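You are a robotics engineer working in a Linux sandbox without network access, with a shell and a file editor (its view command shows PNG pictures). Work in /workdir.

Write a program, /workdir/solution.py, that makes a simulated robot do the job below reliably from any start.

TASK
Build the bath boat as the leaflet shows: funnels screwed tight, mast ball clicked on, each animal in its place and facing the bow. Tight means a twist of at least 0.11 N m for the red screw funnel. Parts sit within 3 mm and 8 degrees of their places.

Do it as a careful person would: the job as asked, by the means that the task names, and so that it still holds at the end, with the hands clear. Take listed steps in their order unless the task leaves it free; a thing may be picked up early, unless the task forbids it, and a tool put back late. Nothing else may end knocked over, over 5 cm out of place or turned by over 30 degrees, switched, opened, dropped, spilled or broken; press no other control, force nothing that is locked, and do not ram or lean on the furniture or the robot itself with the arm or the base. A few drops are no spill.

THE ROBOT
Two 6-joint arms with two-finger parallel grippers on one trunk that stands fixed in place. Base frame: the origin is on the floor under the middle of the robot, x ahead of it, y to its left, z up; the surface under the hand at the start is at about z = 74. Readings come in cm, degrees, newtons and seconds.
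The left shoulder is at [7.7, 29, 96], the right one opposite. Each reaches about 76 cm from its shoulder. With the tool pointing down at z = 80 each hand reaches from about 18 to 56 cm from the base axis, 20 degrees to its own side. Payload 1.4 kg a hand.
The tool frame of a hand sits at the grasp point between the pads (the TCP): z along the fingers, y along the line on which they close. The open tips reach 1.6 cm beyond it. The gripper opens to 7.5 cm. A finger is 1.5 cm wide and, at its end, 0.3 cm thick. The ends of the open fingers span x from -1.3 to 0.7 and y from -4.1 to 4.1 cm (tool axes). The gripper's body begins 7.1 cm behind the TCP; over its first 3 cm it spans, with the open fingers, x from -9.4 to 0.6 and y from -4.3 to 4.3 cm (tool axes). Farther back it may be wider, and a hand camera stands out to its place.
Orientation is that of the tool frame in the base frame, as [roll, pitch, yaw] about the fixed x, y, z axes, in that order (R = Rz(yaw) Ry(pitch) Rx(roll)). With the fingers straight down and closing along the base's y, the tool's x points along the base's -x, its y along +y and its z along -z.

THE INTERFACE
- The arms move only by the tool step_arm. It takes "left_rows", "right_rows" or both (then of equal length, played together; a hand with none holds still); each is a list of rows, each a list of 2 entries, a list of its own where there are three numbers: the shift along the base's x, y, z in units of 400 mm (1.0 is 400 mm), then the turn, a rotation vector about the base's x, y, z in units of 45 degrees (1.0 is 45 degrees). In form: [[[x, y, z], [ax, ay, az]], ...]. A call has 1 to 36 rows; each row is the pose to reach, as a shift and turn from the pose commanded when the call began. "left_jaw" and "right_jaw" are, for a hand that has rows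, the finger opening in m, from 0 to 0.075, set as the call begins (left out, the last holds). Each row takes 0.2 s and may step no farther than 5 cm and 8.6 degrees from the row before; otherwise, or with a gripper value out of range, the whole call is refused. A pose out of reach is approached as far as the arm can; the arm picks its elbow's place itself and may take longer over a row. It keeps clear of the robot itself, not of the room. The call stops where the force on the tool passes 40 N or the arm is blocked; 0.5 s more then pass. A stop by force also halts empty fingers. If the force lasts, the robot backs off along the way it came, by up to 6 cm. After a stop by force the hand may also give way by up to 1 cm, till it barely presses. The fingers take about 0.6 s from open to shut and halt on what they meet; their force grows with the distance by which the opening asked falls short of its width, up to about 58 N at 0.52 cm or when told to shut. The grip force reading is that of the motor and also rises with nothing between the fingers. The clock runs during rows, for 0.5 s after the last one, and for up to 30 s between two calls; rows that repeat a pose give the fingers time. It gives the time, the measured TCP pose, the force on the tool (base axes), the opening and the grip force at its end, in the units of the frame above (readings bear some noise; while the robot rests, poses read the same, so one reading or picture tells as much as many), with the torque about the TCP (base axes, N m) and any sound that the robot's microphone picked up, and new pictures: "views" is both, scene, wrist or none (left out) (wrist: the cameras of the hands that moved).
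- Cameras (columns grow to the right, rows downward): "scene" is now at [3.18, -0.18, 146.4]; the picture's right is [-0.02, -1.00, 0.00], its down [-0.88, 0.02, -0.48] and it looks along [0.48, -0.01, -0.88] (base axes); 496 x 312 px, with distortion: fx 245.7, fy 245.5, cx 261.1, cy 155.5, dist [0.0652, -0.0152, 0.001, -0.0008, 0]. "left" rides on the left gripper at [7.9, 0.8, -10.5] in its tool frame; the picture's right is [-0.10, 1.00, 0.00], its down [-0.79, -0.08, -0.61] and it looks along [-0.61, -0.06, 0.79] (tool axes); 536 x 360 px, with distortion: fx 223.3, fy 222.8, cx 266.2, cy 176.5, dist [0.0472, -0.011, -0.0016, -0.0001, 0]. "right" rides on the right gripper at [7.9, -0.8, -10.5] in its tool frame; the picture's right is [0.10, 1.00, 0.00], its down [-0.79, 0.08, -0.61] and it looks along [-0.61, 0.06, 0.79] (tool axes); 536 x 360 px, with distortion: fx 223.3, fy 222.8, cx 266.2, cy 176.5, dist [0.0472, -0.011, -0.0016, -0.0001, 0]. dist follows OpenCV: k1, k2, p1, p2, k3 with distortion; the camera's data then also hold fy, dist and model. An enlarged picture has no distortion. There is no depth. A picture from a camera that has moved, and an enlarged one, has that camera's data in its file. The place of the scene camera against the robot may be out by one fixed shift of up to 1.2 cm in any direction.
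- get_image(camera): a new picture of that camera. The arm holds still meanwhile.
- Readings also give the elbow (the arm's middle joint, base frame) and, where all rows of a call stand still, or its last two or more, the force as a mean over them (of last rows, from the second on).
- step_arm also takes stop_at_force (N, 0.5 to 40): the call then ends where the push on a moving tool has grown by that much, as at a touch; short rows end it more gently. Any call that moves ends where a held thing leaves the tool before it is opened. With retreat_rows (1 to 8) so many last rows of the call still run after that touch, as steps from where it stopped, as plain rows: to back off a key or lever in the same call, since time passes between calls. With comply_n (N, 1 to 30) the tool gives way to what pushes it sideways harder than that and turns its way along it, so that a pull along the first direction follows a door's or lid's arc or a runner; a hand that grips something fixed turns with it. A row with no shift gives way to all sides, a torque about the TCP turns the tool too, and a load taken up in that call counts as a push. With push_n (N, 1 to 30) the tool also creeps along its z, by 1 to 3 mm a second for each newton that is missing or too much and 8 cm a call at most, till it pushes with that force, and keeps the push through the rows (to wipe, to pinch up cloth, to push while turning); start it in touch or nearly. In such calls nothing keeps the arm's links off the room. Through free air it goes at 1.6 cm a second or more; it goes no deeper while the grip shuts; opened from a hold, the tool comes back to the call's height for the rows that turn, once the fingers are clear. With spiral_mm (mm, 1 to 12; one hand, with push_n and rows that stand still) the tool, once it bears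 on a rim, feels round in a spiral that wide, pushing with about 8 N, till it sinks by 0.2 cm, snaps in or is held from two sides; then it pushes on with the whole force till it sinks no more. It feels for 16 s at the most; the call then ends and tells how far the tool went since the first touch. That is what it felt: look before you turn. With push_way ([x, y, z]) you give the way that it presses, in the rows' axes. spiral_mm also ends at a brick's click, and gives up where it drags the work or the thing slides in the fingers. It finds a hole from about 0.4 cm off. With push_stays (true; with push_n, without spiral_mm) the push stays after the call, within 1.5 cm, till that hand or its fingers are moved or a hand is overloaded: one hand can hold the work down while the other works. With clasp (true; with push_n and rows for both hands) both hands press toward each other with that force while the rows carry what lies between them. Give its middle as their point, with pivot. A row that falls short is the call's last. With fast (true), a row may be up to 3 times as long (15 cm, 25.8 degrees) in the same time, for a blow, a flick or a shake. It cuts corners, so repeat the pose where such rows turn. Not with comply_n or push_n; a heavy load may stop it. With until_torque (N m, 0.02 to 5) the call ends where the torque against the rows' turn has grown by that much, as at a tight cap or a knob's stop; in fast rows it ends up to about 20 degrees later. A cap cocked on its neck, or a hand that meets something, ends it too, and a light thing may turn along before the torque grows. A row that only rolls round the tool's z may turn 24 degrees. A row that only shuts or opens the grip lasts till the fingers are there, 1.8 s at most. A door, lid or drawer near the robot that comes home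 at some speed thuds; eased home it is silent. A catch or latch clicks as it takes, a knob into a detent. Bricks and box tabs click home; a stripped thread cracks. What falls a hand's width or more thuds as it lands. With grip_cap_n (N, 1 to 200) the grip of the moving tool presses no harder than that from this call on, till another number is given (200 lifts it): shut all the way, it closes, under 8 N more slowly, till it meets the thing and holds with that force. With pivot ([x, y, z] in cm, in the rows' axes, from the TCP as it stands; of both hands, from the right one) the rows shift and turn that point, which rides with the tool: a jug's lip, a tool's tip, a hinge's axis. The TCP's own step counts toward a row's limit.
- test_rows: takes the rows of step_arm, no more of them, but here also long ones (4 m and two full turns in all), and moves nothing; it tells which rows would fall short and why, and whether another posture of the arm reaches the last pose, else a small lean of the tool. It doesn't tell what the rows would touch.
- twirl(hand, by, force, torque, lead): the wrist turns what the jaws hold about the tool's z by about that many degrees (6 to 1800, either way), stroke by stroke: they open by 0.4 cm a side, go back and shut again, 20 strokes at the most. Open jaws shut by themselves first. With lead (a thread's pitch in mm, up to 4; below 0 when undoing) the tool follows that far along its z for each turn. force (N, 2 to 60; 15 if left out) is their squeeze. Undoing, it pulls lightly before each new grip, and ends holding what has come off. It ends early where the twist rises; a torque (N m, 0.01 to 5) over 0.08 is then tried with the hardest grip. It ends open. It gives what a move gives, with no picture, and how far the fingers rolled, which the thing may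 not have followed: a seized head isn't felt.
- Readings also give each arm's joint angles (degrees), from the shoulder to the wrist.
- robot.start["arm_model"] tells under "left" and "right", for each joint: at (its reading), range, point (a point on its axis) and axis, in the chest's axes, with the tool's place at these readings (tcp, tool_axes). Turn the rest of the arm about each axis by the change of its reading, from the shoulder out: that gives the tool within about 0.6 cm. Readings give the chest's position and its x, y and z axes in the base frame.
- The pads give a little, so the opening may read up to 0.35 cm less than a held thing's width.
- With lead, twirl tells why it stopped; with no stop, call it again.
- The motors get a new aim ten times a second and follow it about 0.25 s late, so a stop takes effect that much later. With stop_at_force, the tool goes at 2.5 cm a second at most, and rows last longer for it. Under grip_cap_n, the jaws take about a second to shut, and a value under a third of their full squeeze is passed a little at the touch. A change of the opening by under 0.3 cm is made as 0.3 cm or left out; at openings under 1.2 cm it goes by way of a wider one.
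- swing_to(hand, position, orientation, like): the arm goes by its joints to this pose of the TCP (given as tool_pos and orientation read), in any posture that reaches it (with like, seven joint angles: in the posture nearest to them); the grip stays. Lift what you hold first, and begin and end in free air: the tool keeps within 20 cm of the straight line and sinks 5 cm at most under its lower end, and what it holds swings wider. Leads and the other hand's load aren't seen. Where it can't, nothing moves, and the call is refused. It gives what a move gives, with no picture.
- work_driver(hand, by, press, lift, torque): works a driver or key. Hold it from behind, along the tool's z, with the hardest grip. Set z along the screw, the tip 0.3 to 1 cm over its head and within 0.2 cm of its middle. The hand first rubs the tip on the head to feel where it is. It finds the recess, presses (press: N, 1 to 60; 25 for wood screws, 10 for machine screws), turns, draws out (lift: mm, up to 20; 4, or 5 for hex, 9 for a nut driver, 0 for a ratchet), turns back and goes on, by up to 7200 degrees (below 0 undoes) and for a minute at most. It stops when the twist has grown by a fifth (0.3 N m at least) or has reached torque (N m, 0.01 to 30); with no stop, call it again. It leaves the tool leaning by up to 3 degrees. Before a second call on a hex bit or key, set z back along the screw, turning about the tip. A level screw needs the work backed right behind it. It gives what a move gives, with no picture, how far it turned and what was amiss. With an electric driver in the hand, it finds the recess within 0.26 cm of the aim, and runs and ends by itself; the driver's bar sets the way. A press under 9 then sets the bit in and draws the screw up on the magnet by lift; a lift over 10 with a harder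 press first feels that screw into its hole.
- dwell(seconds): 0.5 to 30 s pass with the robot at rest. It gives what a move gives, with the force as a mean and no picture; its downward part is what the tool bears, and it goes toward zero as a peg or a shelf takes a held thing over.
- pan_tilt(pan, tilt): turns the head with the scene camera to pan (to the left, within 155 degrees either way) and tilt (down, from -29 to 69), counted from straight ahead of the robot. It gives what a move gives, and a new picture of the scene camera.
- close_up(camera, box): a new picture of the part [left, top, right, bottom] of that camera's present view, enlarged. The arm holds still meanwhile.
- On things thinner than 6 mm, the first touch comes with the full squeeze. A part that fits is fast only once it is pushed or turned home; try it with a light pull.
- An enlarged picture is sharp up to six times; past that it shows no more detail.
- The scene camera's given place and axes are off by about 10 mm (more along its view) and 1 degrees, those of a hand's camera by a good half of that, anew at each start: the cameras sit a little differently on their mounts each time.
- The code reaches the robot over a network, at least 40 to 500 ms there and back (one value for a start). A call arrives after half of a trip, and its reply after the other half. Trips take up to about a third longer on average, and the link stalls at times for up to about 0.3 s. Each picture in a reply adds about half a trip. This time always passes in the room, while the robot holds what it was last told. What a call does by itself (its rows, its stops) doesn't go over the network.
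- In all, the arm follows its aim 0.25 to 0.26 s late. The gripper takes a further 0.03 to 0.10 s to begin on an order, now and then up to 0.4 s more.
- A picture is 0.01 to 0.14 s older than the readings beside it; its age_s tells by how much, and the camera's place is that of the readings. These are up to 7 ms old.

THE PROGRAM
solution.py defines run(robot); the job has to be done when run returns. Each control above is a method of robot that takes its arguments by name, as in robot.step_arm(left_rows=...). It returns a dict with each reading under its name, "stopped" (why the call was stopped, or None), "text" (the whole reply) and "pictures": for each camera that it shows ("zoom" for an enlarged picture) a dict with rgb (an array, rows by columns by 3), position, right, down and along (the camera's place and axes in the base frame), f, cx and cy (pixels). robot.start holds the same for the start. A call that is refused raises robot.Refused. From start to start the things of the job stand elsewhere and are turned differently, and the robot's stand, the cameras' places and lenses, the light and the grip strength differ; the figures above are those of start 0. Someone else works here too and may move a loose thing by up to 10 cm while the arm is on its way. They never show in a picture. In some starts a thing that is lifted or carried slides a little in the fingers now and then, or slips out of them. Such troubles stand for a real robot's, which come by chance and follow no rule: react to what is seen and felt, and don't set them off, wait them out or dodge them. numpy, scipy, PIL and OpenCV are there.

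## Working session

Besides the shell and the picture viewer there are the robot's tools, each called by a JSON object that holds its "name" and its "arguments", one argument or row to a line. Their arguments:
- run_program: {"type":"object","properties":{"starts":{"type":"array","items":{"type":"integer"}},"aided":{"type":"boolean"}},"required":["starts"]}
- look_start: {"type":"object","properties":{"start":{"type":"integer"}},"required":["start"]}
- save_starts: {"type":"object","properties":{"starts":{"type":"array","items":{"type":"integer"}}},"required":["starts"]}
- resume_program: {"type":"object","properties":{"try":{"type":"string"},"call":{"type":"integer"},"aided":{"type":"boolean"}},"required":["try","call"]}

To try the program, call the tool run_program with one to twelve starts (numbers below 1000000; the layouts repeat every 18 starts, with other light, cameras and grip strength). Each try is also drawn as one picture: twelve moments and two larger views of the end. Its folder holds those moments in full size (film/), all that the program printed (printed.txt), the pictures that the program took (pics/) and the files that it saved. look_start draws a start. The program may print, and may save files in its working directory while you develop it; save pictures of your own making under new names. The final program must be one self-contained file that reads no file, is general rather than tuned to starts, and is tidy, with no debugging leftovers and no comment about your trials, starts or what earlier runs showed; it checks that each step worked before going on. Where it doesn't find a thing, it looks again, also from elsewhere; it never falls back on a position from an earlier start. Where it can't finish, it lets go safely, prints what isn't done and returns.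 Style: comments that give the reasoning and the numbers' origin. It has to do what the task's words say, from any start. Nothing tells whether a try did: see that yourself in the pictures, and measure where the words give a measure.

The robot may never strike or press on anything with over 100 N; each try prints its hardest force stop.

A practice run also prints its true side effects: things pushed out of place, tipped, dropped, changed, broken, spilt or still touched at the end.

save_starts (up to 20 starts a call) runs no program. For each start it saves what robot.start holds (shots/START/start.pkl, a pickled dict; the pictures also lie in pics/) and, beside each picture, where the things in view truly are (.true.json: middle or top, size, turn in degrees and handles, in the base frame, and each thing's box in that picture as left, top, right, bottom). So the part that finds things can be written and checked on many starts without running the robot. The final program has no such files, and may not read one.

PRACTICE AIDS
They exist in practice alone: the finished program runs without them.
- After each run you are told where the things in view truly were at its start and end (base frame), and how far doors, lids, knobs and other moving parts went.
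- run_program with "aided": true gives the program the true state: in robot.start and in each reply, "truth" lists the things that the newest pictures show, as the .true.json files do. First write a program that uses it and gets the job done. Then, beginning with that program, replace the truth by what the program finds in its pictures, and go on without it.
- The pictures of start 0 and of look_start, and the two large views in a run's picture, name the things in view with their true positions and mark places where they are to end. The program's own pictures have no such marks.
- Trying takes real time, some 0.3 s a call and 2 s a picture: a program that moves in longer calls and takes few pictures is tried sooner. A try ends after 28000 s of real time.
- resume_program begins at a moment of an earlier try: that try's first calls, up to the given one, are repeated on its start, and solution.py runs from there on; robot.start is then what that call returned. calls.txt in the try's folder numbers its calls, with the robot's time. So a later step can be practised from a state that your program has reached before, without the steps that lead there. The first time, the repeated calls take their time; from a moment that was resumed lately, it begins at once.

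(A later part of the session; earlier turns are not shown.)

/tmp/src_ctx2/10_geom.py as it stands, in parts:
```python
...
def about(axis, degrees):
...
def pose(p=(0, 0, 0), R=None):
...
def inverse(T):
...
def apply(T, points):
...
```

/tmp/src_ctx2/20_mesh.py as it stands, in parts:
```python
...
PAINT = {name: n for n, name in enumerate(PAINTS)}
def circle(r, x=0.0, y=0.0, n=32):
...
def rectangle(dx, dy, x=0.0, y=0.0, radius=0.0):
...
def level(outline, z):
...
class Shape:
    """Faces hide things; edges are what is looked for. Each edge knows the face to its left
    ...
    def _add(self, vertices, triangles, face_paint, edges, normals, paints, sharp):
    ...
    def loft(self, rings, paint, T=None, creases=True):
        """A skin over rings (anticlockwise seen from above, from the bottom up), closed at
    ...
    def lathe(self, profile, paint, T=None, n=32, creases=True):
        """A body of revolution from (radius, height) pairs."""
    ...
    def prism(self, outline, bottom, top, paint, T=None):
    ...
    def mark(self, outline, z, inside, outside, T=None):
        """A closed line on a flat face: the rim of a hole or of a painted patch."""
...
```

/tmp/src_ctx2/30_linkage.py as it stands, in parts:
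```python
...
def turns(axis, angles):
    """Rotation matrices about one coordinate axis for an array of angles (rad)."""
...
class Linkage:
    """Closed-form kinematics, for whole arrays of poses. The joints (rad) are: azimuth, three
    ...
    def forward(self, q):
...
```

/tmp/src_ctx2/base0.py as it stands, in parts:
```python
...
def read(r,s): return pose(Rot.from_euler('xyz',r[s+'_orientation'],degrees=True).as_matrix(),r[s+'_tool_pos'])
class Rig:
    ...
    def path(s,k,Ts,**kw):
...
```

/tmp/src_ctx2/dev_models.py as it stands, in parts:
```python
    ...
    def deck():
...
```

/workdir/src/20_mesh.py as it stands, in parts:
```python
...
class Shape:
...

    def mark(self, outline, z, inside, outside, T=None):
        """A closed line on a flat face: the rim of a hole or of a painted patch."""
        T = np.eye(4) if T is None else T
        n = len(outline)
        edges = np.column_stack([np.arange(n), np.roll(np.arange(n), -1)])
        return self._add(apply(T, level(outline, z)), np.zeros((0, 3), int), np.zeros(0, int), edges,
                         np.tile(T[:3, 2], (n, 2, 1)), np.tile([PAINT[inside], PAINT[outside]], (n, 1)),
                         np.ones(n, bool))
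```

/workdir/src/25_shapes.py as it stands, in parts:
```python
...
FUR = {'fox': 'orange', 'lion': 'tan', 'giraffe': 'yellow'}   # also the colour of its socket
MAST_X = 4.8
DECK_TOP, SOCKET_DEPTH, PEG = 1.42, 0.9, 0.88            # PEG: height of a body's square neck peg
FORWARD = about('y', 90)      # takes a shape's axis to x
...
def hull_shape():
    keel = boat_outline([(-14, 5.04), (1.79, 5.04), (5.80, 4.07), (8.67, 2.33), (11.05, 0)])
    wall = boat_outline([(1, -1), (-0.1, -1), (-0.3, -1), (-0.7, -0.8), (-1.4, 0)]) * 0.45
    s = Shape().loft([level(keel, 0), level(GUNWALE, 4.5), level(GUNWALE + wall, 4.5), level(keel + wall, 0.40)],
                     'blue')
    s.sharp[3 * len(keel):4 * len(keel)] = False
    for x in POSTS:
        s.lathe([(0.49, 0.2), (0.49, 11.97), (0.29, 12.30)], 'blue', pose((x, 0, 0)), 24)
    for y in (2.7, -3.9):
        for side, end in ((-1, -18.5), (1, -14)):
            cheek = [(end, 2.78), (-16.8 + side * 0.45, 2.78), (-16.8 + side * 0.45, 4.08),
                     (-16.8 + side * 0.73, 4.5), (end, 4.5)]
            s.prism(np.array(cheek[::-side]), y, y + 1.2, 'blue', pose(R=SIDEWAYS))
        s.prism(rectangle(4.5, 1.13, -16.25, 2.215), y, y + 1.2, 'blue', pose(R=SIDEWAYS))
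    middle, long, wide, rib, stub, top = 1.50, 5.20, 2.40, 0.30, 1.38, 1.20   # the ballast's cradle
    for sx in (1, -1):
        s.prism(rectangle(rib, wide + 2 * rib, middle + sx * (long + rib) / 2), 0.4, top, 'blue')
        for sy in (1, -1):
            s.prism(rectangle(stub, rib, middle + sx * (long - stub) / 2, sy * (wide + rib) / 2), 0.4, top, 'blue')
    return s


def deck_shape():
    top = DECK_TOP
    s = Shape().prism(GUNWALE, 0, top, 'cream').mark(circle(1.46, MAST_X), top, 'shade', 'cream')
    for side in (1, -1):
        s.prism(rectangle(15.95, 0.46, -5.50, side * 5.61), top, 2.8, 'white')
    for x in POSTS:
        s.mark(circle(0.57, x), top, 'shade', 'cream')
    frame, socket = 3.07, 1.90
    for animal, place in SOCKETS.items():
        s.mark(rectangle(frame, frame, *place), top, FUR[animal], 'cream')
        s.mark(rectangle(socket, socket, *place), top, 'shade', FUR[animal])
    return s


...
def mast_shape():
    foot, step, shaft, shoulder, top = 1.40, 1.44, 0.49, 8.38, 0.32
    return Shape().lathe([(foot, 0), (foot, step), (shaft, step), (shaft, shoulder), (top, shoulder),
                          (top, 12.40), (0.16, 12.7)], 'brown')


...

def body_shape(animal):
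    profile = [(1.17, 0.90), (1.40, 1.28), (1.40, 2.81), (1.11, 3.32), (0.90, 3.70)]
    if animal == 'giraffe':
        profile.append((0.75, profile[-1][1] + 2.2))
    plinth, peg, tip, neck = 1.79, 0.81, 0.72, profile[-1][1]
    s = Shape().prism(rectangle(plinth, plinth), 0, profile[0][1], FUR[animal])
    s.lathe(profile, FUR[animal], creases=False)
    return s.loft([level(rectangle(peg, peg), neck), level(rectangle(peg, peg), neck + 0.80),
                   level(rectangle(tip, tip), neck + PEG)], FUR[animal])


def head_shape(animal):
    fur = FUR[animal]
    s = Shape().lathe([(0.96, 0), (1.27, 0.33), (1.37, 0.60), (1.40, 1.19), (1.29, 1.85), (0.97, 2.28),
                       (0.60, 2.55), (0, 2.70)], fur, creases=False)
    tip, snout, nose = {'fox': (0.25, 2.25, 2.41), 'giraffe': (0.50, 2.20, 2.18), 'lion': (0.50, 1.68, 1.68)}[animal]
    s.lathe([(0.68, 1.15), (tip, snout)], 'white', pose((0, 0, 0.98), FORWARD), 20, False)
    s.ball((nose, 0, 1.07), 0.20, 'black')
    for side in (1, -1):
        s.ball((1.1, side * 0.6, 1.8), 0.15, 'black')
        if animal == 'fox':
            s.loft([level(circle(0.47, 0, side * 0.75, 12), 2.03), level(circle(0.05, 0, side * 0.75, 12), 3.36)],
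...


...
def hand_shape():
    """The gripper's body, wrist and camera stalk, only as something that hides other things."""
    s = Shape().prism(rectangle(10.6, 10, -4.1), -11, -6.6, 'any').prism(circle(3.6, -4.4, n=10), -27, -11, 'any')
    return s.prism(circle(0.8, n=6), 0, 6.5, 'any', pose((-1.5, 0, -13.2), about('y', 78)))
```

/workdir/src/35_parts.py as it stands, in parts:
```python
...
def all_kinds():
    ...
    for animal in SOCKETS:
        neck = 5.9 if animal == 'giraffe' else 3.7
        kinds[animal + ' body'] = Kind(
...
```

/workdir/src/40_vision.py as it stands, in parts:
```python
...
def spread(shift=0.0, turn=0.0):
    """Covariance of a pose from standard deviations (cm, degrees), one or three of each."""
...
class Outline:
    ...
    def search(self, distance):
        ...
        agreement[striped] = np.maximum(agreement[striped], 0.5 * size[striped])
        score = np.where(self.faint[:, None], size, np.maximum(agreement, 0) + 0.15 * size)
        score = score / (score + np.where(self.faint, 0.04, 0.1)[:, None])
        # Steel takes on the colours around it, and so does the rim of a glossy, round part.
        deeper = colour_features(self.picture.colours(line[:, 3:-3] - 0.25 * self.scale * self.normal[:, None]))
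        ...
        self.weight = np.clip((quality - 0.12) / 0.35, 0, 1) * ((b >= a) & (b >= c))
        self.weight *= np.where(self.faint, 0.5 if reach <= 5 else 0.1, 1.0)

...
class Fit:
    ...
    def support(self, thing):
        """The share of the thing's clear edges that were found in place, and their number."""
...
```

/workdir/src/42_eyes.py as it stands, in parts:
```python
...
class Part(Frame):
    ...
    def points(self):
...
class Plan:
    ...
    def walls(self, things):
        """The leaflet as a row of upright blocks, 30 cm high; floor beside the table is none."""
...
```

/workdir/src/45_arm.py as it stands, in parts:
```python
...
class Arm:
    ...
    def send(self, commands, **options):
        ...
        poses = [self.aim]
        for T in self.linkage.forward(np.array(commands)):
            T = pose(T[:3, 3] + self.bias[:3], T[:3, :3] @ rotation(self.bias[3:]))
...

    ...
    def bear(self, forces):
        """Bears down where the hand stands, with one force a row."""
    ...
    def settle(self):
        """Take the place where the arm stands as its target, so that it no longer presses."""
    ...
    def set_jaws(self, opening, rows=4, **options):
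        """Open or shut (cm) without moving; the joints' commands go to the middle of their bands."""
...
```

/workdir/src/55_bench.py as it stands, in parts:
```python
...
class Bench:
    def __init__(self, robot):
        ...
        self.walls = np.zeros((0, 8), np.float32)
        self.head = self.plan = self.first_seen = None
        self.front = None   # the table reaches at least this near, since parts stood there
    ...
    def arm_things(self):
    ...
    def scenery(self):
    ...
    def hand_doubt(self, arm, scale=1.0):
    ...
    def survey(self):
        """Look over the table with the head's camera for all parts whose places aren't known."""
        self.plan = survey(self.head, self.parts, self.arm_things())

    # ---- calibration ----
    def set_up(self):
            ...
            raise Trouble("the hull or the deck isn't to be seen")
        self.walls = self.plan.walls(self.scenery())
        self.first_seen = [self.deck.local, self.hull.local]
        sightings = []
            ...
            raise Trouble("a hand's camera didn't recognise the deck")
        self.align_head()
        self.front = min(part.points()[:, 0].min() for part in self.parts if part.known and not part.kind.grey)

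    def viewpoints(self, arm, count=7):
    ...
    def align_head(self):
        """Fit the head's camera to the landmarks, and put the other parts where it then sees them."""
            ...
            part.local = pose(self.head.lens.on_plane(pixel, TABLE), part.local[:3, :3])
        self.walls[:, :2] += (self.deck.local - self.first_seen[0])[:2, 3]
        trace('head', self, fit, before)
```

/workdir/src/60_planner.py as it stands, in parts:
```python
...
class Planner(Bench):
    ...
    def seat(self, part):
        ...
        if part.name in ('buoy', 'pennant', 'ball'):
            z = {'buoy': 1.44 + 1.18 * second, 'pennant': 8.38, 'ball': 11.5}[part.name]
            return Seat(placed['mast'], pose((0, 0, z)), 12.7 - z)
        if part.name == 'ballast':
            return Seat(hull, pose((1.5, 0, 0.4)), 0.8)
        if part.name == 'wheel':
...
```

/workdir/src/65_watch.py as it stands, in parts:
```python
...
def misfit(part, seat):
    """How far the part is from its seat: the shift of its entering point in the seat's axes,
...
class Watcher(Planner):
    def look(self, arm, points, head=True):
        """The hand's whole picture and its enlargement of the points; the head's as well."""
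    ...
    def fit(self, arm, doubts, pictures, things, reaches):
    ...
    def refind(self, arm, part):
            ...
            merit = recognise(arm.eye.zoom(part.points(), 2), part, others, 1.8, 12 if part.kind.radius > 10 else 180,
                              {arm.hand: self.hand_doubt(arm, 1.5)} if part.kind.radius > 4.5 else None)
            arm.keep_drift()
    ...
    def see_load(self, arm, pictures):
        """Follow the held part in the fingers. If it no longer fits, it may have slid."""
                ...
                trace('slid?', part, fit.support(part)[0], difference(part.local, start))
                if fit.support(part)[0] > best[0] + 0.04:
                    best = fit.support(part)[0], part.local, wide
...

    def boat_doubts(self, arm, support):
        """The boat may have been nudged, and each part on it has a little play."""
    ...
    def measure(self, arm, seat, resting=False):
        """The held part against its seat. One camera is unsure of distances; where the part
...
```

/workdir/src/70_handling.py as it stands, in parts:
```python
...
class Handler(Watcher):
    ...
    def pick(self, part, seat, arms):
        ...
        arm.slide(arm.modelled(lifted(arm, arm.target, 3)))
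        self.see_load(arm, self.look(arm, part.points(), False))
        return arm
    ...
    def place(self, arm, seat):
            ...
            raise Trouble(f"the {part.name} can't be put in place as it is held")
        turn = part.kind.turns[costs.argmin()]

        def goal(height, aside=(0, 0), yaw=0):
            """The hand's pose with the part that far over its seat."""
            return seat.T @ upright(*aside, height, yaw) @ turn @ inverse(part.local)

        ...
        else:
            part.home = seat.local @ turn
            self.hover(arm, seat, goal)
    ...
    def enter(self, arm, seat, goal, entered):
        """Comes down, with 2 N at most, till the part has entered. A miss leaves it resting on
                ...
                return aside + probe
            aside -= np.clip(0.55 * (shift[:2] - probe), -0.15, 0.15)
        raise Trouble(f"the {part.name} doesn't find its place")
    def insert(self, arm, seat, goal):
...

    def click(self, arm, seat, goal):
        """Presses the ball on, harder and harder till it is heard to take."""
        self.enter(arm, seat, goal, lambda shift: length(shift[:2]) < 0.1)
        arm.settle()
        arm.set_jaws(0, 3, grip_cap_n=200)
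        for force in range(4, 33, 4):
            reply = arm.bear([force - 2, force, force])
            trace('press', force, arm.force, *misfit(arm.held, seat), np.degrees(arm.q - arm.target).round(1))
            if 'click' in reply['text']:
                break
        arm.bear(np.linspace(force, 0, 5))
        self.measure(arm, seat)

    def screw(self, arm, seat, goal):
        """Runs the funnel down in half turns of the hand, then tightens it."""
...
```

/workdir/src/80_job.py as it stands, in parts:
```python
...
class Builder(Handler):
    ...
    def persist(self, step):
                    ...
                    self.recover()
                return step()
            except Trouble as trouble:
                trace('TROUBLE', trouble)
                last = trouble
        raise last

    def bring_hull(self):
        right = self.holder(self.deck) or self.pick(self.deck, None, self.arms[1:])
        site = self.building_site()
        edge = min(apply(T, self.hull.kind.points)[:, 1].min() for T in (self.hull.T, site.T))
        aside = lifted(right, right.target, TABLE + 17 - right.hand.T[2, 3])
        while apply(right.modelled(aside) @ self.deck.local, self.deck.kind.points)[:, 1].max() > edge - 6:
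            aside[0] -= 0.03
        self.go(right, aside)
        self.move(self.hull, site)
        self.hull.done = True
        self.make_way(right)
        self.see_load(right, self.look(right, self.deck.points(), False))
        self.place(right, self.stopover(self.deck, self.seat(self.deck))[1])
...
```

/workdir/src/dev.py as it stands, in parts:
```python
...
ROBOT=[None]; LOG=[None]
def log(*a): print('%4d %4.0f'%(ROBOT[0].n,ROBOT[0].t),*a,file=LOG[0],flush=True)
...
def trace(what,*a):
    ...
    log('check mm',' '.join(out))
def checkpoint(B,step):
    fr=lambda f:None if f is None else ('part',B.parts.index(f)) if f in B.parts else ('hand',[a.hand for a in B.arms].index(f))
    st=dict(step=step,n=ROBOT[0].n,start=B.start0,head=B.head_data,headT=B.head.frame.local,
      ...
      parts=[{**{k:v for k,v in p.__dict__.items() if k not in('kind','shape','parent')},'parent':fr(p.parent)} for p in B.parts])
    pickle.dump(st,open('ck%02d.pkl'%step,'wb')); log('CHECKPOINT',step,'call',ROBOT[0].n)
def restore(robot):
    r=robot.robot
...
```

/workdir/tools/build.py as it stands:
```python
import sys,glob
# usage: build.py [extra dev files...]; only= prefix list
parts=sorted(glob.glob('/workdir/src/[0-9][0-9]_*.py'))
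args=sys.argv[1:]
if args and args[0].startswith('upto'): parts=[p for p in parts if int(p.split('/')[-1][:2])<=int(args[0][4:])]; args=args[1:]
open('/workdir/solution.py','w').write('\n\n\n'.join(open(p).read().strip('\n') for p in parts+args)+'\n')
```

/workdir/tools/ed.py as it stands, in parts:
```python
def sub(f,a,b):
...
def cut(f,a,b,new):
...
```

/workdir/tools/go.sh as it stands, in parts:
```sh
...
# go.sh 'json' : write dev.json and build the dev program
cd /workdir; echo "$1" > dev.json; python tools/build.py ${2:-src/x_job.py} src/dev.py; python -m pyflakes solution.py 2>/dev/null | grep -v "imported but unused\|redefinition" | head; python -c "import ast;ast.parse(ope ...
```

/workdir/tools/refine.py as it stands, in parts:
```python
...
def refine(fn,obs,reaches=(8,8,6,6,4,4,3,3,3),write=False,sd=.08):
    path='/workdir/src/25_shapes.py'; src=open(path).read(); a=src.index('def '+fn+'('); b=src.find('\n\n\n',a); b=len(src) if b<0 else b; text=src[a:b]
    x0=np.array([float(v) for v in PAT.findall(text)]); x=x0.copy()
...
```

```bash
cd /workdir; python - <<'E'
import sys; sys.path.insert(0,'tools')
from ed import *
# shapes
sub('25_shapes.py',"DECK_TOP, SOCKET_DEPTH, PEG = 1.42, 0.9, 0.88 ","DECK_TOP, SOCKET_DEPTH, PEG = 1.40, 1.0, 0.90 ")
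sub('25_shapes.py','''        s.mark(rectangle(frame, frame, *place), top, FUR[animal], 'cream')
        s.mark(rectangle(socket, socket, *place), top, 'shade', FUR[animal])''','''        s.mark(rectangle(frame, frame, *place), top + 0.01, FUR[animal], 'cream', filled=True)
        s.mark(rectangle(socket, socket, *place), top + 0.02, 'shade', FUR[animal], filled=True)''')
cut('20_mesh.py','    def mark(','','''    def mark(self, outline, z, inside, outside, T=None, filled=False):
        """A closed line on a flat face: the rim of a hole or of a painted patch. Filled, it
        also counts as the background of other things."""
        T = np.eye(4) if T is None else T
        n = len(outline)
        edges = np.column_stack([np.arange(n), np.roll(np.arange(n), -1)])
        fan = np.insert(edges[1:-1], 0, 0, axis=1)[:n * filled]
        return self._add(apply(T, level(outline, z)), fan, np.full(len(fan), PAINT[inside]), edges,
                         np.tile(T[:3, 2], (n, 2, 1)), np.tile([PAINT[inside], PAINT[outside]], (n, 1)),
                         np.ones(n, bool))
''')
cut('25_shapes.py','def body_shape','def head_shape','''def body_shape(animal):
    profile = [(1.20, 1.00), (1.40, 1.40), (1.40, 2.80), (0.90, 3.80)]
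    if animal == 'giraffe':
        profile.append((0.75, profile[-1][1] + 2.2))
    plinth, peg, tip, neck = 1.80, 0.80, 0.66, profile[-1][1]
    s = Shape().prism(rectangle(plinth, plinth), 0, profile[0][1], FUR[animal]).lathe(profile, FUR[animal])
    return s.loft([level(rectangle(peg, peg), neck), level(rectangle(peg, peg), neck + 0.80),
                   level(rectangle(tip, tip), neck + PEG)], FUR[animal])


''')
sub('25_shapes.py','''    return s.prism(circle(0.8, n=6), 0, 6.5, 'any', pose((-1.5, 0, -13.2), about('y', 78)))''',
'''    s.prism(circle(0.8, n=6), 0, 8.5, 'any', pose((-1.5, 0, -13.2), about('y', 78)))
    return s.prism(rectangle(4, 4.4, 8.3), -13.6, -9.8, 'any')''')
sub('25_shapes.py',"wrist and camera stalk,","wrist and camera,")
sub('25_shapes.py',"level(keel + wall, 0.40)","level(keel + wall, 0.45)")
sub('25_shapes.py',"0.30, 1.38, 1.20 ","0.30, 1.38, 1.25 ")
sub('25_shapes.py',"1.40, 1.44, 0.49, 8.38, 0.32","1.40, 1.52, 0.49, 8.46, 0.32")
sub('35_parts.py',"neck = 5.9 if animal == 'giraffe' else 3.7","neck = 6.0 if animal == 'giraffe' else 3.8")
# seats
sub('60_planner.py',"z = {'buoy': 1.44 + 1.18 * second, 'pennant': 8.38, 'ball': 11.5}","z = {'buoy': 1.6 + 1.2 * second, 'pennant': 8.5, 'ball': 11.65}")
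sub('60_planner.py',"pose((1.5, 0, 0.4)), 0.8","pose((1.5, 0, 0.45)), 0.8")
sub('70_handling.py','''        turn = part.kind.turns[costs.argmin()]

''','''        part.local = part.local @ inverse(part.kind.turns[costs.argmin()])   # a turn that leaves it as it is

''')
sub('70_handling.py',"yaw) @ turn @ inverse(part.local)","yaw) @ inverse(part.local)")
sub('70_handling.py',"seat.local @ turn","seat.local")
# edges
sub('40_vision.py','''        score = np.where(self.faint[:, None], size, np.maximum(agreement, 0) + 0.15 * size)
        score = score / (score + np.where(self.faint, 0.04, 0.1)[:, None])
''','''        score = np.maximum(agreement, 0) + 0.15 * size
        # Between faces of one paint only the shading differs; grain alone makes steps of 0.02.
        score = np.where(self.faint[:, None], size ** 2 / (size ** 2 + 0.04 ** 2), score / (score + 0.1))
''')
sub('40_vision.py',"np.where(self.faint, 0.5 if reach <= 5 else 0.1, 1.0)","np.where(self.faint, 0.5 if distance < 0.35 or reach <= 5 else 0.1, 1.0)")
# arm
sub('45_arm.py',"self.linkage.forward(np.array(commands)):","self.linkage.forward(np.clip(commands, Linkage.LOW - 0.05, Linkage.HIGH + 0.05)):")
# bench: walls anew with each survey
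sub('55_bench.py','''        self.plan = survey(self.head, self.parts, self.arm_things())
''','''        self.walls = survey(self.head, self.parts, self.arm_things()).walls(self.scenery())
''')
sub('55_bench.py','''        self.walls = self.plan.walls(self.scenery())
''','')
sub('55_bench.py',"self.head = self.plan = self.first_seen","self.head = self.first_seen")
sub('55_bench.py','''        self.walls[:, :2] += (self.deck.local - self.first_seen[0])[:2, 3]
''','')
sub('55_bench.py','''        self.align_head()
''','''        self.align_head()
        self.survey()
''')
sub('65_watch.py','''{arm.hand: self.hand_doubt(arm, 1.5)} if part.kind.radius > 4.5 else None)''','''{arm.hand: self.hand_doubt(arm, 1.5) + spread((0, 0, 0.15))})''')
sub('70_handling.py',"aside -= np.clip(0.55 * (shift[:2] - probe), -0.15, 0.15)","aside -= np.clip(0.3 * (shift[:2] - probe), -0.1, 0.1)")
cut('70_handling.py','    def click(','    def screw(','''    def click(self, arm, seat, goal):
        """Presses the ball on, harder and harder till it is heard to take."""
        self.enter(arm, seat, goal, lambda shift: shift[2] < seat.entry - 0.36)
        arm.settle()
        arm.set_jaws(0, 3, grip_cap_n=200)
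        for force in range(4, 41, 4):
            reply = arm.bear([force - 2, force, force])
            trace('press', force, arm.force, *misfit(arm.held, seat), np.degrees(arm.q - arm.target).round(1))
            if 'snap' in reply['text'] or 'click' in reply['text']:
                break
        arm.bear(np.linspace(force, 0, 5))
        self.measure(arm, seat)

''')
# snapshots
s=open('src/dev.py').read()
s=s.replace("""def checkpoint(B,step):
    fr=""","""def state(B,step=0):
    fr=""").replace("""    pickle.dump(st,open('ck%02d.pkl'%step,'wb')); log('CHECKPOINT',step,'call',ROBOT[0].n)
""","""    return st
def checkpoint(B,step): pickle.dump(state(B,step),open('ck%02d.pkl'%step,'wb')); log('CHECKPOINT',step,'call',ROBOT[0].n)
SNAPS=[]
def snapped(name):
    f=getattr(Builder,name)
    def g(B,*a,**k):
        if SNAPS is not None and hasattr(B,'head_data'):
            st=state(B); st.pop('start'); st.pop('head'); st['what']=name; st['kw']=k
            st['args']=[('arm',B.arms.index(x)) if isinstance(x,Arm) else ('part',B.parts.index(x)) if isinstance(x,Part) else ('seat',None if x.support is None else B.parts.index(x.support),x.local,x.entry,x.point,x.fall) if isinstance(x,Seat) else ('val',x) for x in a]
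            with open('snaps.pkl','ab') as out: pickle.dump(st,out)
        return f(B,*a,**k)
    setattr(Builder,name,g)
if 'OFFLINE' not in os.environ:
    for _n in('refind','measure','confirm','check_load','check_table'): snapped(_n)
""")
open('src/dev.py','w').write(s)
sub('70_handling.py',"self.see_load(arm, self.look(arm, part.points(), False))","self.check_load(arm)")
sub('80_job.py',"self.see_load(right, self.look(right, self.deck.points(), False))","self.check_load(right)")
sub('65_watch.py','''    def boat_doubts(''','''    def check_load(self, arm):
        self.see_load(arm, self.look(arm, arm.held.points(), False))

    def boat_doubts(''')
sub('65_watch.py',"if fit.support(part)[0] > best[0] + 0.04:","if fit.support(part)[0] > best[0] + (0.15 if slide or swing else 0.04):")
E
tools/go.sh '{"skip":["funnel","wheel","ballast","buoy"]}'
```

```text
(no output)
```

{"name": "run_program", "arguments": {
  "starts": [19,23,24,26,28,32]
}}

```text
start 19: the program ran to its end; ended at 969 s after 694 calls; force stops 0; side effects: none; picture: runs/025_start19/film.png
truly, at the start (base frame, cm): blue boat hull middle [64.5, -5.6, 80.1], turned 11.0 degrees; steel ballast bar middle [60.0, 19.1, 74.8], turned 126.0 degrees; red paddle wheel middle [49.1, 41.6, 76.1], turned 153.0 degrees; cream boat deck middle [35.4, -7.0, 75.4], turned -91.0 degrees; white boat cabin middle [37.1, 18.9, 76.0], turned -28.0 degrees; green cabin roof middle [50.2, 23.2, 74.5], turned -130.0 degrees; brown boat mast middle [32.4, -33.8, 80.3], turned -82.0 degrees; striped lifebuoy middle [36.1, -44.2, 74.6], turned 106.0 degrees; striped lifebuoy middle [74.3, -38.6, 74.6], turned 105.0 degrees; yellow pennant middle [51.4, -24.5, 75.5], turned 179.0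 degrees; giraffe body middle [54.4, -32.5, 77.4], turned -3.0 degrees; giraffe head middle [47.2, -49.6, 75.8], turned -119.0 degrees; lion body middle [71.9, -22.8, 76.3], turned -42.0 degrees; lion head middle [44.1, -39.5, 75.8], turned -35.0 degrees; fox body middle [44.5, -25.1, 76.3], turned -58.0 degrees; fox head middle [51.6, 11.4, 75.7], turned 6.0 degrees
truly, at the end (base frame, cm): blue boat hull middle [33.6, -5.0, 80.1], turned -89.0 degrees; red paddle wheel middle [49.1, 41.6, 76.1], turned 153.0 degrees; cream boat deck middle [33.7, -7.2, 79.9], turned -89.0 degrees; white boat cabin middle [33.5, 0.2, 81.9], turned -89.0 degrees; green cabin roof middle [33.5, 0.3, 84.4], turned 91.0 degrees; brown boat mast middle [33.7, -12.0, 85.2], turned -53.0 degrees; striped lifebuoy middle [36.1, -44.2, 74.6], turned 106.0 degrees; striped lifebuoy middle [74.3, -38.6, 74.6], turned 105.0 degrees; yellow pennant middle [33.8, -10.6, 88.9], turned -96.0 degrees; giraffe body middle [33.8, -16.9, 82.3], turned 1.0 degrees; giraffe head middle [33.8, -17.3, 86.7], turned -89.0 degrees; lion body middle [30.8, -7.3, 81.2], turned -180.0 degrees; lion head middle [30.8, -7.5, 84.5], turned -89.0 degrees; fox body middle [36.5, -7.3, 81.2], turned -88.0 degrees; fox head middle [36.5, -7.9, 84.4], turned -88.0 degrees; red screw funnel middle [45.5, 7.9, 75.8], turned -110.0 degrees

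start 23: the program ran to its end; ended at 1057 s after 633 calls; force stops 0; side effects: none; picture: runs/025_start23/film.png
truly, at the start (base frame, cm): blue boat hull middle [52.9, 5.1, 80.1], turned -91.0 degrees; steel ballast bar middle [35.3, 24.9, 74.8], turned 69.0 degrees; red paddle wheel middle [36.4, 34.7, 76.1], turned -117.0 degrees; cream boat deck middle [38.0, 5.0, 75.4], turned -87.0 degrees; white boat cabin middle [64.3, 19.5, 76.0], turned 102.0 degrees; green cabin roof middle [57.2, 32.1, 74.5], turned 80.0 degrees; brown boat mast middle [32.5, -23.5, 80.3], turned -77.0 degrees; striped lifebuoy middle [59.0, -29.3, 74.6], turned -159.0 degrees; striped lifebuoy middle [56.8, -18.2, 74.6], turned 106.0 degrees; yellow pennant middle [39.6, -36.6, 75.5], turned 158.0 degrees; giraffe body middle [66.6, 2.9, 77.4], turned 78.0 degrees; giraffe head middle [63.8, -19.8, 75.8], turned -74.0 degrees; lion body middle [48.5, -31.5, 76.3], turned -162.0 degrees; lion head middle [70.1, -3.8, 75.8], turned 159.0 degrees; fox body middle [37.5, -12.9, 76.3], turned -115.0 degrees; fox head middle [39.2, -18.8, 75.7], turned 162.0 degrees
truly, at the end (base frame, cm): blue boat hull middle [34.7, 5.3, 80.1], turned -90.0 degrees; steel ballast bar middle [35.3, 24.9, 74.8], turned 69.0 degrees; red paddle wheel middle [36.4, 34.7, 76.1], turned -117.0 degrees; cream boat deck middle [34.7, 3.1, 79.9], turned -90.0 degrees; white boat cabin middle [34.7, 10.5, 81.9], turned 90.0 degrees; green cabin roof middle [34.7, 10.6, 84.4], turned 90.0 degrees; brown boat mast middle [34.7, -1.7, 85.2], turned -47.0 degrees; striped lifebuoy middle [59.0, -29.3, 74.6], turned -159.0 degrees; striped lifebuoy middle [56.8, -18.2, 74.6],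 turned 106.0 degrees; yellow pennant middle [34.7, -0.3, 88.9], turned -90.0 degrees; giraffe body middle [34.8, -6.6, 82.3], turned 0.0 degrees; giraffe head middle [34.7, -7.0, 86.7], turned -90.0 degrees; lion body middle [31.9, 3.0, 81.2], turned -90.0 degrees; lion head middle [73.6, -3.5, 75.8], turned 120.0 degrees; fox body middle [37.5, 3.0, 81.2], turned -90.0 degrees; fox head middle [37.5, 2.6, 84.4], turned -90.0 degrees

start 24: the program ran to its end; ended at 885 s after 610 calls; force stops 0; side effects: none; picture: runs/025_start24/film.png
truly, at the start (base frame, cm): blue boat hull middle [68.9, -3.7, 80.1], turned 5.0 degrees; steel ballast bar middle [45.8, 17.7, 74.8], turned 117.0 degrees; red paddle wheel middle [34.8, 21.2, 76.1], turned -168.0 degrees; cream boat deck middle [37.6, -1.2, 75.4], turned -87.0 degrees; white boat cabin middle [49.4, 32.9, 76.0], turned 6.0 degrees; green cabin roof middle [61.6, 25.9, 74.5], turned 60.0 degrees; brown boat mast middle [54.8, -41.4, 80.3], turned -116.0 degrees; striped lifebuoy middle [68.4, -39.7, 74.6], turned 166.0 degrees; striped lifebuoy middle [43.0, -26.0, 74.6], turned 90.0 degrees; yellow pennant middle [43.8, -33.3, 75.5], turned 24.0 degrees; giraffe body middle [50.0, -52.6, 77.4], turned -162.0 degrees; giraffe head middle [36.3, -28.2, 75.8], turned 119.0 degrees; lion body middle [56.4, -27.6, 76.3], turned 6.0 degrees; lion head middle [56.9, -48.6, 75.8], turned -34.0 degrees; fox body middle [76.3, -27.2, 76.3], turned -169.0 degrees; fox head middle [67.7, -23.6, 75.7], turned -79.0 degrees
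truly, at the end (base frame, cm): blue boat hull middle [34.2, -2.4, 80.1], turned -90.0 degrees; steel ballast bar middle [45.8, 17.7, 74.8], turned 117.0 degrees; red paddle wheel middle [34.8, 21.2, 76.1], turned -168.0 degrees; cream boat deck middle [34.2, -4.7, 79.9], turned -90.0 degrees; white boat cabin middle [34.2, 2.8, 81.9], turned -90.0 degrees; green cabin roof middle [34.3, 2.9, 84.4], turned 89.0 degrees; brown boat mast middle [34.1, -9.5, 85.2], turned -76.0 degrees; striped lifebuoy middle [43.0, -26.0, 74.6], turned 90.0 degrees; yellow pennant middle [34.1, -8.1, 88.9], turned -89.0 degrees; giraffe body middle [34.2, -14.5, 82.3], turned -90.0 degrees; giraffe head middle [34.1, -14.8, 86.7], turned -91.0 degrees; lion body middle [33.2, -4.5, 81.3], turned -95.0 degrees; fox body middle [37.1, -4.8, 81.2], turned 180.0 degrees; fox head middle [37.1, -5.2, 84.4], turned -91.0 degrees; red screw funnel middle [46.8, 45.2, 75.8], turned 135.0 degrees; red screw funnel middle [57.5, 15.4, 75.8], turned 105.0 degrees

start 26: the program ran to its end; ended at 911 s after 614 calls; force stops 0; side effects: none; picture: runs/025_start26/film.png
truly, at the start (base frame, cm): blue boat hull middle [64.3, 2.7, 80.1], turned -2.0 degrees; steel ballast bar middle [54.9, 38.0, 74.8], turned 69.0 degrees; red paddle wheel middle [27.6, 27.8, 76.1], turned 56.0 degrees; cream boat deck middle [32.5, 2.8, 75.4], turned -89.0 degrees; white boat cabin middle [38.8, 43.5, 76.0], turned 27.0 degrees; green cabin roof middle [52.9, 21.6, 74.5], turned -142.0 degrees; brown boat mast middle [37.1, -33.2, 80.3], turned -99.0 degrees; striped lifebuoy middle [32.8, -17.0, 74.6], turned -100.0 degrees; striped lifebuoy middle [31.0, -25.2, 74.6],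 turned 163.0 degrees; yellow pennant middle [47.4, -30.4, 75.5], turned 130.0 degrees; giraffe body middle [56.1, -8.3, 77.4], turned -39.0 degrees; giraffe head middle [45.0, -18.0, 75.8], turned -173.0 degrees; lion body middle [62.6, -37.0, 76.3], turned 119.0 degrees; lion head middle [55.3, -33.8, 75.8], turned 11.0 degrees; fox body middle [53.3, -15.6, 76.3], turned 30.0 degrees; fox head middle [38.2, -43.1, 75.7], turned -171.0 degrees
truly, at the end (base frame, cm): blue boat hull middle [34.2, 1.6, 80.1], turned -90.0 degrees; steel ballast bar middle [54.9, 38.0, 74.8], turned 69.0 degrees; red paddle wheel middle [27.6, 27.8, 76.1], turned 56.0 degrees; cream boat deck middle [34.2, -0.6, 79.9], turned -90.0 degrees; white boat cabin middle [34.2, 6.8, 81.9], turned -90.0 degrees; green cabin roof middle [34.1, 6.8, 84.4], turned 90.0 degrees; brown boat mast middle [34.1, -5.4, 85.2], turned -57.0 degrees; striped lifebuoy middle [32.8, -17.0, 74.6], turned -100.0 degrees; striped lifebuoy middle [31.0, -25.2, 74.6], turned 163.0 degrees; yellow pennant middle [34.1, -4.0, 88.9], turned -90.0 degrees; giraffe body middle [34.1, -10.4, 82.3], turned 179.0 degrees; giraffe head middle [34.1, -10.8, 86.7], turned -89.0 degrees; lion body middle [31.3, -0.7, 81.2], turned -92.0 degrees; lion head middle [31.4, -0.9, 84.5], turned -90.0 degrees; fox body middle [37.0, -0.8, 81.2], turned 90.0 degrees; fox head middle [37.0, -1.3, 84.4], turned -90.0 degrees

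start 28: the program ran to its end; ended at 911 s after 572 calls; force stops 0; side effects: none; picture: runs/025_start28/film.png
truly, at the start (base frame, cm): blue boat hull middle [64.3, -9.7, 80.1], turned 21.0 degrees; steel ballast bar middle [59.3, 29.6, 74.8], turned -169.0 degrees; red paddle wheel middle [41.4, 30.6, 76.1], turned 85.0 degrees; cream boat deck middle [32.9, -0.5, 75.4], turned -85.0 degrees; white boat cabin middle [48.5, 7.7, 76.0], turned -159.0 degrees; green cabin roof middle [51.3, 19.4, 74.5], turned -1.0 degrees; brown boat mast middle [41.7, -45.7, 80.3], turned -127.0 degrees; striped lifebuoy middle [34.7, -21.9, 74.6], turned 31.0 degrees; striped lifebuoy middle [34.7, -43.6, 74.6], turned -17.0 degrees; yellow pennant middle [67.3, -36.6, 75.5], turned 90.0 degrees; giraffe body middle [41.1, -27.1, 77.4], turned 123.0 degrees; giraffe head middle [26.1, -25.1, 75.8], turned 17.0 degrees; lion body middle [56.0, -30.8, 76.3], turned 77.0 degrees; lion head middle [41.3, -21.3, 75.8], turned 66.0 degrees; fox body middle [48.8, -27.6, 76.3], turned -75.0 degrees; fox head middle [55.5, -38.0, 75.7], turned -138.0 degrees
truly, at the end (base frame, cm): blue boat hull middle [33.7, -1.3, 80.1], turned -90.0 degrees; steel ballast bar middle [59.3, 29.6, 74.8], turned -169.0 degrees; red paddle wheel middle [41.4, 30.6, 76.1], turned 85.0 degrees; cream boat deck middle [33.6, -3.5, 79.9], turned -91.0 degrees; white boat cabin middle [33.7, 4.0, 81.9], turned 89.0 degrees; green cabin roof middle [33.8, 4.0, 84.4], turned -91.0 degrees; brown boat mast middle [33.5, -8.3, 85.2], turned -67.0 degrees; striped lifebuoy middle [34.7, -21.9, 74.6], turned 31.0 degrees; yellow pennant middle [33.5, -6.8, 88.9], turned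 -90.0 degrees; giraffe body middle [33.5, -13.2, 82.3], turned 89.0 degrees; giraffe head middle [33.6, -13.5, 86.7], turned -90.0 degrees; lion body middle [30.9, -3.7, 81.2], turned 89.0 degrees; lion head middle [41.3, -21.3, 75.8], turned 66.0 degrees; fox body middle [36.5, -3.6, 81.2], turned -90.0 degrees; fox head middle [36.5, -4.1, 84.4], turned -90.0 degrees; red screw funnel middle [49.1, 26.7, 75.8], turned 5.0 degrees

start 32: the program ran to its end; ended at 1008 s after 596 calls; force stops 0; side effects: none; picture: runs/025_start32/film.png
truly, at the start (base frame, cm): blue boat hull middle [58.7, 4.9, 80.1], turned -94.0 degrees; steel ballast bar middle [48.9, 37.7, 74.8], turned -88.0 degrees; red paddle wheel middle [40.1, 35.6, 76.1], turned 144.0 degrees; cream boat deck middle [42.8, 6.1, 75.4], turned -88.0 degrees; white boat cabin middle [68.8, 29.4, 76.0], turned -144.0 degrees; green cabin roof middle [40.2, 51.0, 74.5], turned 28.0 degrees; brown boat mast middle [38.8, -20.3, 80.3], turned -110.0 degrees; striped lifebuoy middle [31.8, -19.2, 74.6], turned 2.0 degrees; striped lifebuoy middle [54.1, -17.6, 74.6], turned 82.0 degrees; yellow pennant middle [36.4, -28.7, 75.5], turned 57.0 degrees; giraffe body middle [56.0, -42.3, 77.4], turned 51.0 degrees; giraffe head middle [56.8, -26.0, 75.8], turned 102.0 degrees; lion body middle [45.2, -18.4, 76.3], turned -163.0 degrees; lion head middle [34.1, -12.4, 75.8], turned 17.0 degrees; fox body middle [51.7, -34.6, 76.3], turned -98.0 degrees; fox head middle [61.7, -33.2, 75.7], turned -124.0 degrees
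truly, at the end (base frame, cm): blue boat hull middle [37.7, 3.0, 80.1], turned -78.0 degrees; steel ballast bar middle [48.9, 37.7, 74.8], turned -88.0 degrees; red paddle wheel middle [40.1, 35.6, 76.1], turned 144.0 degrees; cream boat deck middle [38.2, 0.9, 79.9], turned -78.0 degrees; white boat cabin middle [36.7, 8.1, 81.9], turned 102.0 degrees; green cabin roof middle [36.6, 8.2, 84.4], turned -77.0 degrees; brown boat mast middle [39.1, -3.8, 85.2], turned -84.0 degrees; striped lifebuoy middle [31.8, -19.2, 74.6], turned 2.0 degrees; striped lifebuoy middle [54.1, -17.6, 74.6], turned 82.0 degrees; yellow pennant middle [38.9, -2.4, 88.9], turned -78.0 degrees; giraffe body middle [40.2, -8.6, 82.3], turned -78.0 degrees; giraffe head middle [40.3, -9.0, 86.7], turned -78.0 degrees; lion body middle [35.4, 0.3, 81.2], turned -77.0 degrees; lion head middle [35.5, 0.2, 84.5], turned -77.0 degrees; fox body middle [41.0, 1.4, 81.2], turned -78.0 degrees; fox head middle [41.1, 1.0, 84.4], turned -79.0 degrees
```

```bash
cd /workdir; ls; ls src tools; wc -c src/*; ls runs | tail -30; cat tools/sum.sh; cat tools/show.sh; cat tools/go.sh
```

```text
F.json
P.json
cams.pkl
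dev.json
pics
runs
scenes.pkl
shots
sight.pkl
solution.py
src
start0
tools
src:
10_geom.py
20_mesh.py
25_shapes.py
30_linkage.py
35_parts.py
40_vision.py
42_eyes.py
45_arm.py
50_room.py
55_bench.py
60_planner.py
65_watch.py
70_handling.py
80_job.py
base0.py
dev.py
dev_models.py
kin0.py
x_cal.py
x_cam.py
x_job.py
x_pos.py
x_setup.py
x_str.py
x_tiles.py

tools:
ba.py
build.py
ed.py
fake.py
fba.py
go.sh
lay.py
lib.py
picmap.py
rect.py
refine.py
sheet.py
show.sh
sum.sh
t1.py
t10.py
t11.py
t12.py
t13.py
t14.py
t15.py
t16.py
t17.py
t2.py
t3.py
t4.py
t5.py
t6.py
t7.py
t8.py
t9.py
v.py
  2416 src/10_geom.py
  5966 src/20_mesh.py
  8586 src/25_shapes.py
  4794 src/30_linkage.py
  6677 src/35_parts.py
 18922 src/40_vision.py
 11065 src/42_eyes.py
 10866 src/45_arm.py
  6688 src/50_room.py
 10734 src/55_bench.py
  9062 src/60_planner.py
  9101 src/65_watch.py
  9260 src/70_handling.py
  3526 src/80_job.py
  2294 src/base0.py
  7085 src/dev.py
  8933 src/dev_models.py
  1067 src/kin0.py
  4157 src/x_cal.py
  1178 src/x_cam.py
   602 src/x_job.py
  2758 src/x_pos.py
    42 src/x_setup.py
  1307 src/x_str.py
   869 src/x_tiles.py
147955 total
014_start2
015_start2
016_start2
017_start2
018_start2
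019_start2
020_start2
021_start2
022_start2
022_start4
022_start9
023_start13
023_start2
023_start4
023_start7
023_start9
024_start18
024_start19
024_start21
024_start23
024_start24
024_start26
024_start28
024_start32
025_start19
025_start23
025_start24
025_start26
025_start28
025_start32
#!/bin/bash
# sum.sh RUN : one-line-per-step summary of all starts of a run
for d in /workdir/runs/$1_*; do echo "## $d"; python - $d <<'P'
import sys,re
L=open(sys.argv[1]+'/log.txt').read().split('\n'); out=[]; cur=None
for l in L:
    w=l.split()
    if '=====' in l: cur=[' '.join(w[4:]),0,0,[]]; out.append(cur)
    elif cur is None: continue
    elif len(w)>2 and w[2]=='try': cur[1]+=1
    elif len(w)>2 and w[2]=='stopover': cur[2]+=1
    elif 'TROUBLE' in l or 'FAILED' in l and 0 or 'Error' in l or 'REPLY' in l: cur[3].append('@'+w[0]+' '+' '.join(w[3:] if 'Error' not in l else w)[:90])
print('; '.join('%s%s%s%s'%(n,' t%d'%t if t>1 else '',' s%d'%s if s else '',' '+str(e) if e else '') for n,t,s,e in out if t>1 or s or e), '| last:',out[-1][0] if out else '',L[-2] if len(L)>1 else '')
P
done
#!/bin/bash
# show.sh RUNDIR [grep -v pattern] [tail]
grep -v "^ \+File\|^    \|^$\|Traceback" /workdir/runs/$1*/log.txt | grep -v "${2:-zzzz}" | cut -c1-190 | tail -${3:-60}
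#!/bin/bash
# go.sh 'json' : write dev.json and build the dev program
cd /workdir; echo "$1" > dev.json; python tools/build.py ${2:-src/x_job.py} src/dev.py; python -m pyflakes solution.py 2>/dev/null | grep -v "imported but unused\|redefinition" | head; python -c "import ast;ast.parse(open('solution.py').read())"
```

```bash
cd /workdir; cat src/80_job.py
```

```text
ORDER = (['wheel', 'ballast', 'deck', 'cabin', 'roof', 'funnel', 'funnel', 'mast', 'buoy', 'buoy', 'pennant', 'ball']
         + [f'{animal} {piece}' for piece in ('body', 'head') for animal in ('giraffe', 'lion', 'fox')])


class Builder(Handler):
    def move(self, part, seat):
        """From wherever the part stands to the seat, by way of a stopover if no one grip suits both."""
        for _ in range(4):
            arm = self.holder(part)
            if arm is None:
                cost, first = self.best_grip(part, seat, self.free_arms())[0], seat
                if cost > 8:
                    detour, stop = self.stopover(part, seat)
                    first = stop if detour + 5 < cost else seat
                arm = self.pick(part, first, self.free_arms())
            cost = self.place_costs(arm, part, seat).min()
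            detour, stop = self.stopover(part, seat) if cost > 9 else (np.inf, None)
            if cost < detour + 5 or stop is None:
                return self.place(arm, seat)
            trace('stopover', part, stop.T, cost, detour)
            self.place(arm, stop)
        raise Trouble(f'no grip brings the {part.name} to its place')

    def recover(self):
        """Back off, see what the hands still hold, and look for whatever is lost."""
        for arm in self.arms:
            part = arm.held
            if part is not None and (arm.opening < 0.6 * arm.load_width or not part.known):
                if arm.opening > 0.6 * arm.load_width:   # it holds something it can't make out: back where it was
                    self.go(arm, lifted(arm, arm.taken_at, 3))
                    arm.slide(arm.modelled(arm.taken_at))
                part.attach(None)
                part.known, arm.held, arm.bias = False, None, arm.free_bias
                arm.set_jaws(arm.load_width + 2 * SPARE)
            if arm.hand.T[2, 3] < TABLE + 22:
                arm.slide(arm.modelled(lifted(arm, arm.target, 3)))
        if not all(part.known for part in self.parts):
            for arm in self.arms:
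                self.park(arm)
            self.survey()

    def persist(self, step):
        """Repeats a step till it has worked."""
        for attempt in range(4):
            try:
                if attempt:
                    self.recover()
                return step()
            except Trouble as trouble:
                trace('TROUBLE', trouble)
                last = trouble
        raise last

    def bring_hull(self):
        right = self.holder(self.deck) or self.pick(self.deck, None, self.arms[1:])
        site = self.building_site()
        edge = min(apply(T, self.hull.kind.points)[:, 1].min() for T in (self.hull.T, site.T))
        aside = lifted(right, right.target, TABLE + 17 - right.hand.T[2, 3])
        while apply(right.modelled(aside) @ self.deck.local, self.deck.kind.points)[:, 1].max() > edge - 6:
            aside[0] -= 0.03
        self.go(right, aside)
        self.move(self.hull, site)
        self.hull.done = True
        self.make_way(right)
        self.check_load(right)
        self.place(right, self.stopover(self.deck, self.seat(self.deck))[1])

    def install(self, name):
        self.check_table()
        parts = [part for part in self.parts if part.name == name and not part.done and part.known]
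        if not parts:
            raise Trouble(f"the {name} isn't to be seen")
        part = min(parts, key=lambda part: (part.parent is None, part.T[0, 3]))
        self.move(part, self.seat(part))
        part.done = True
```

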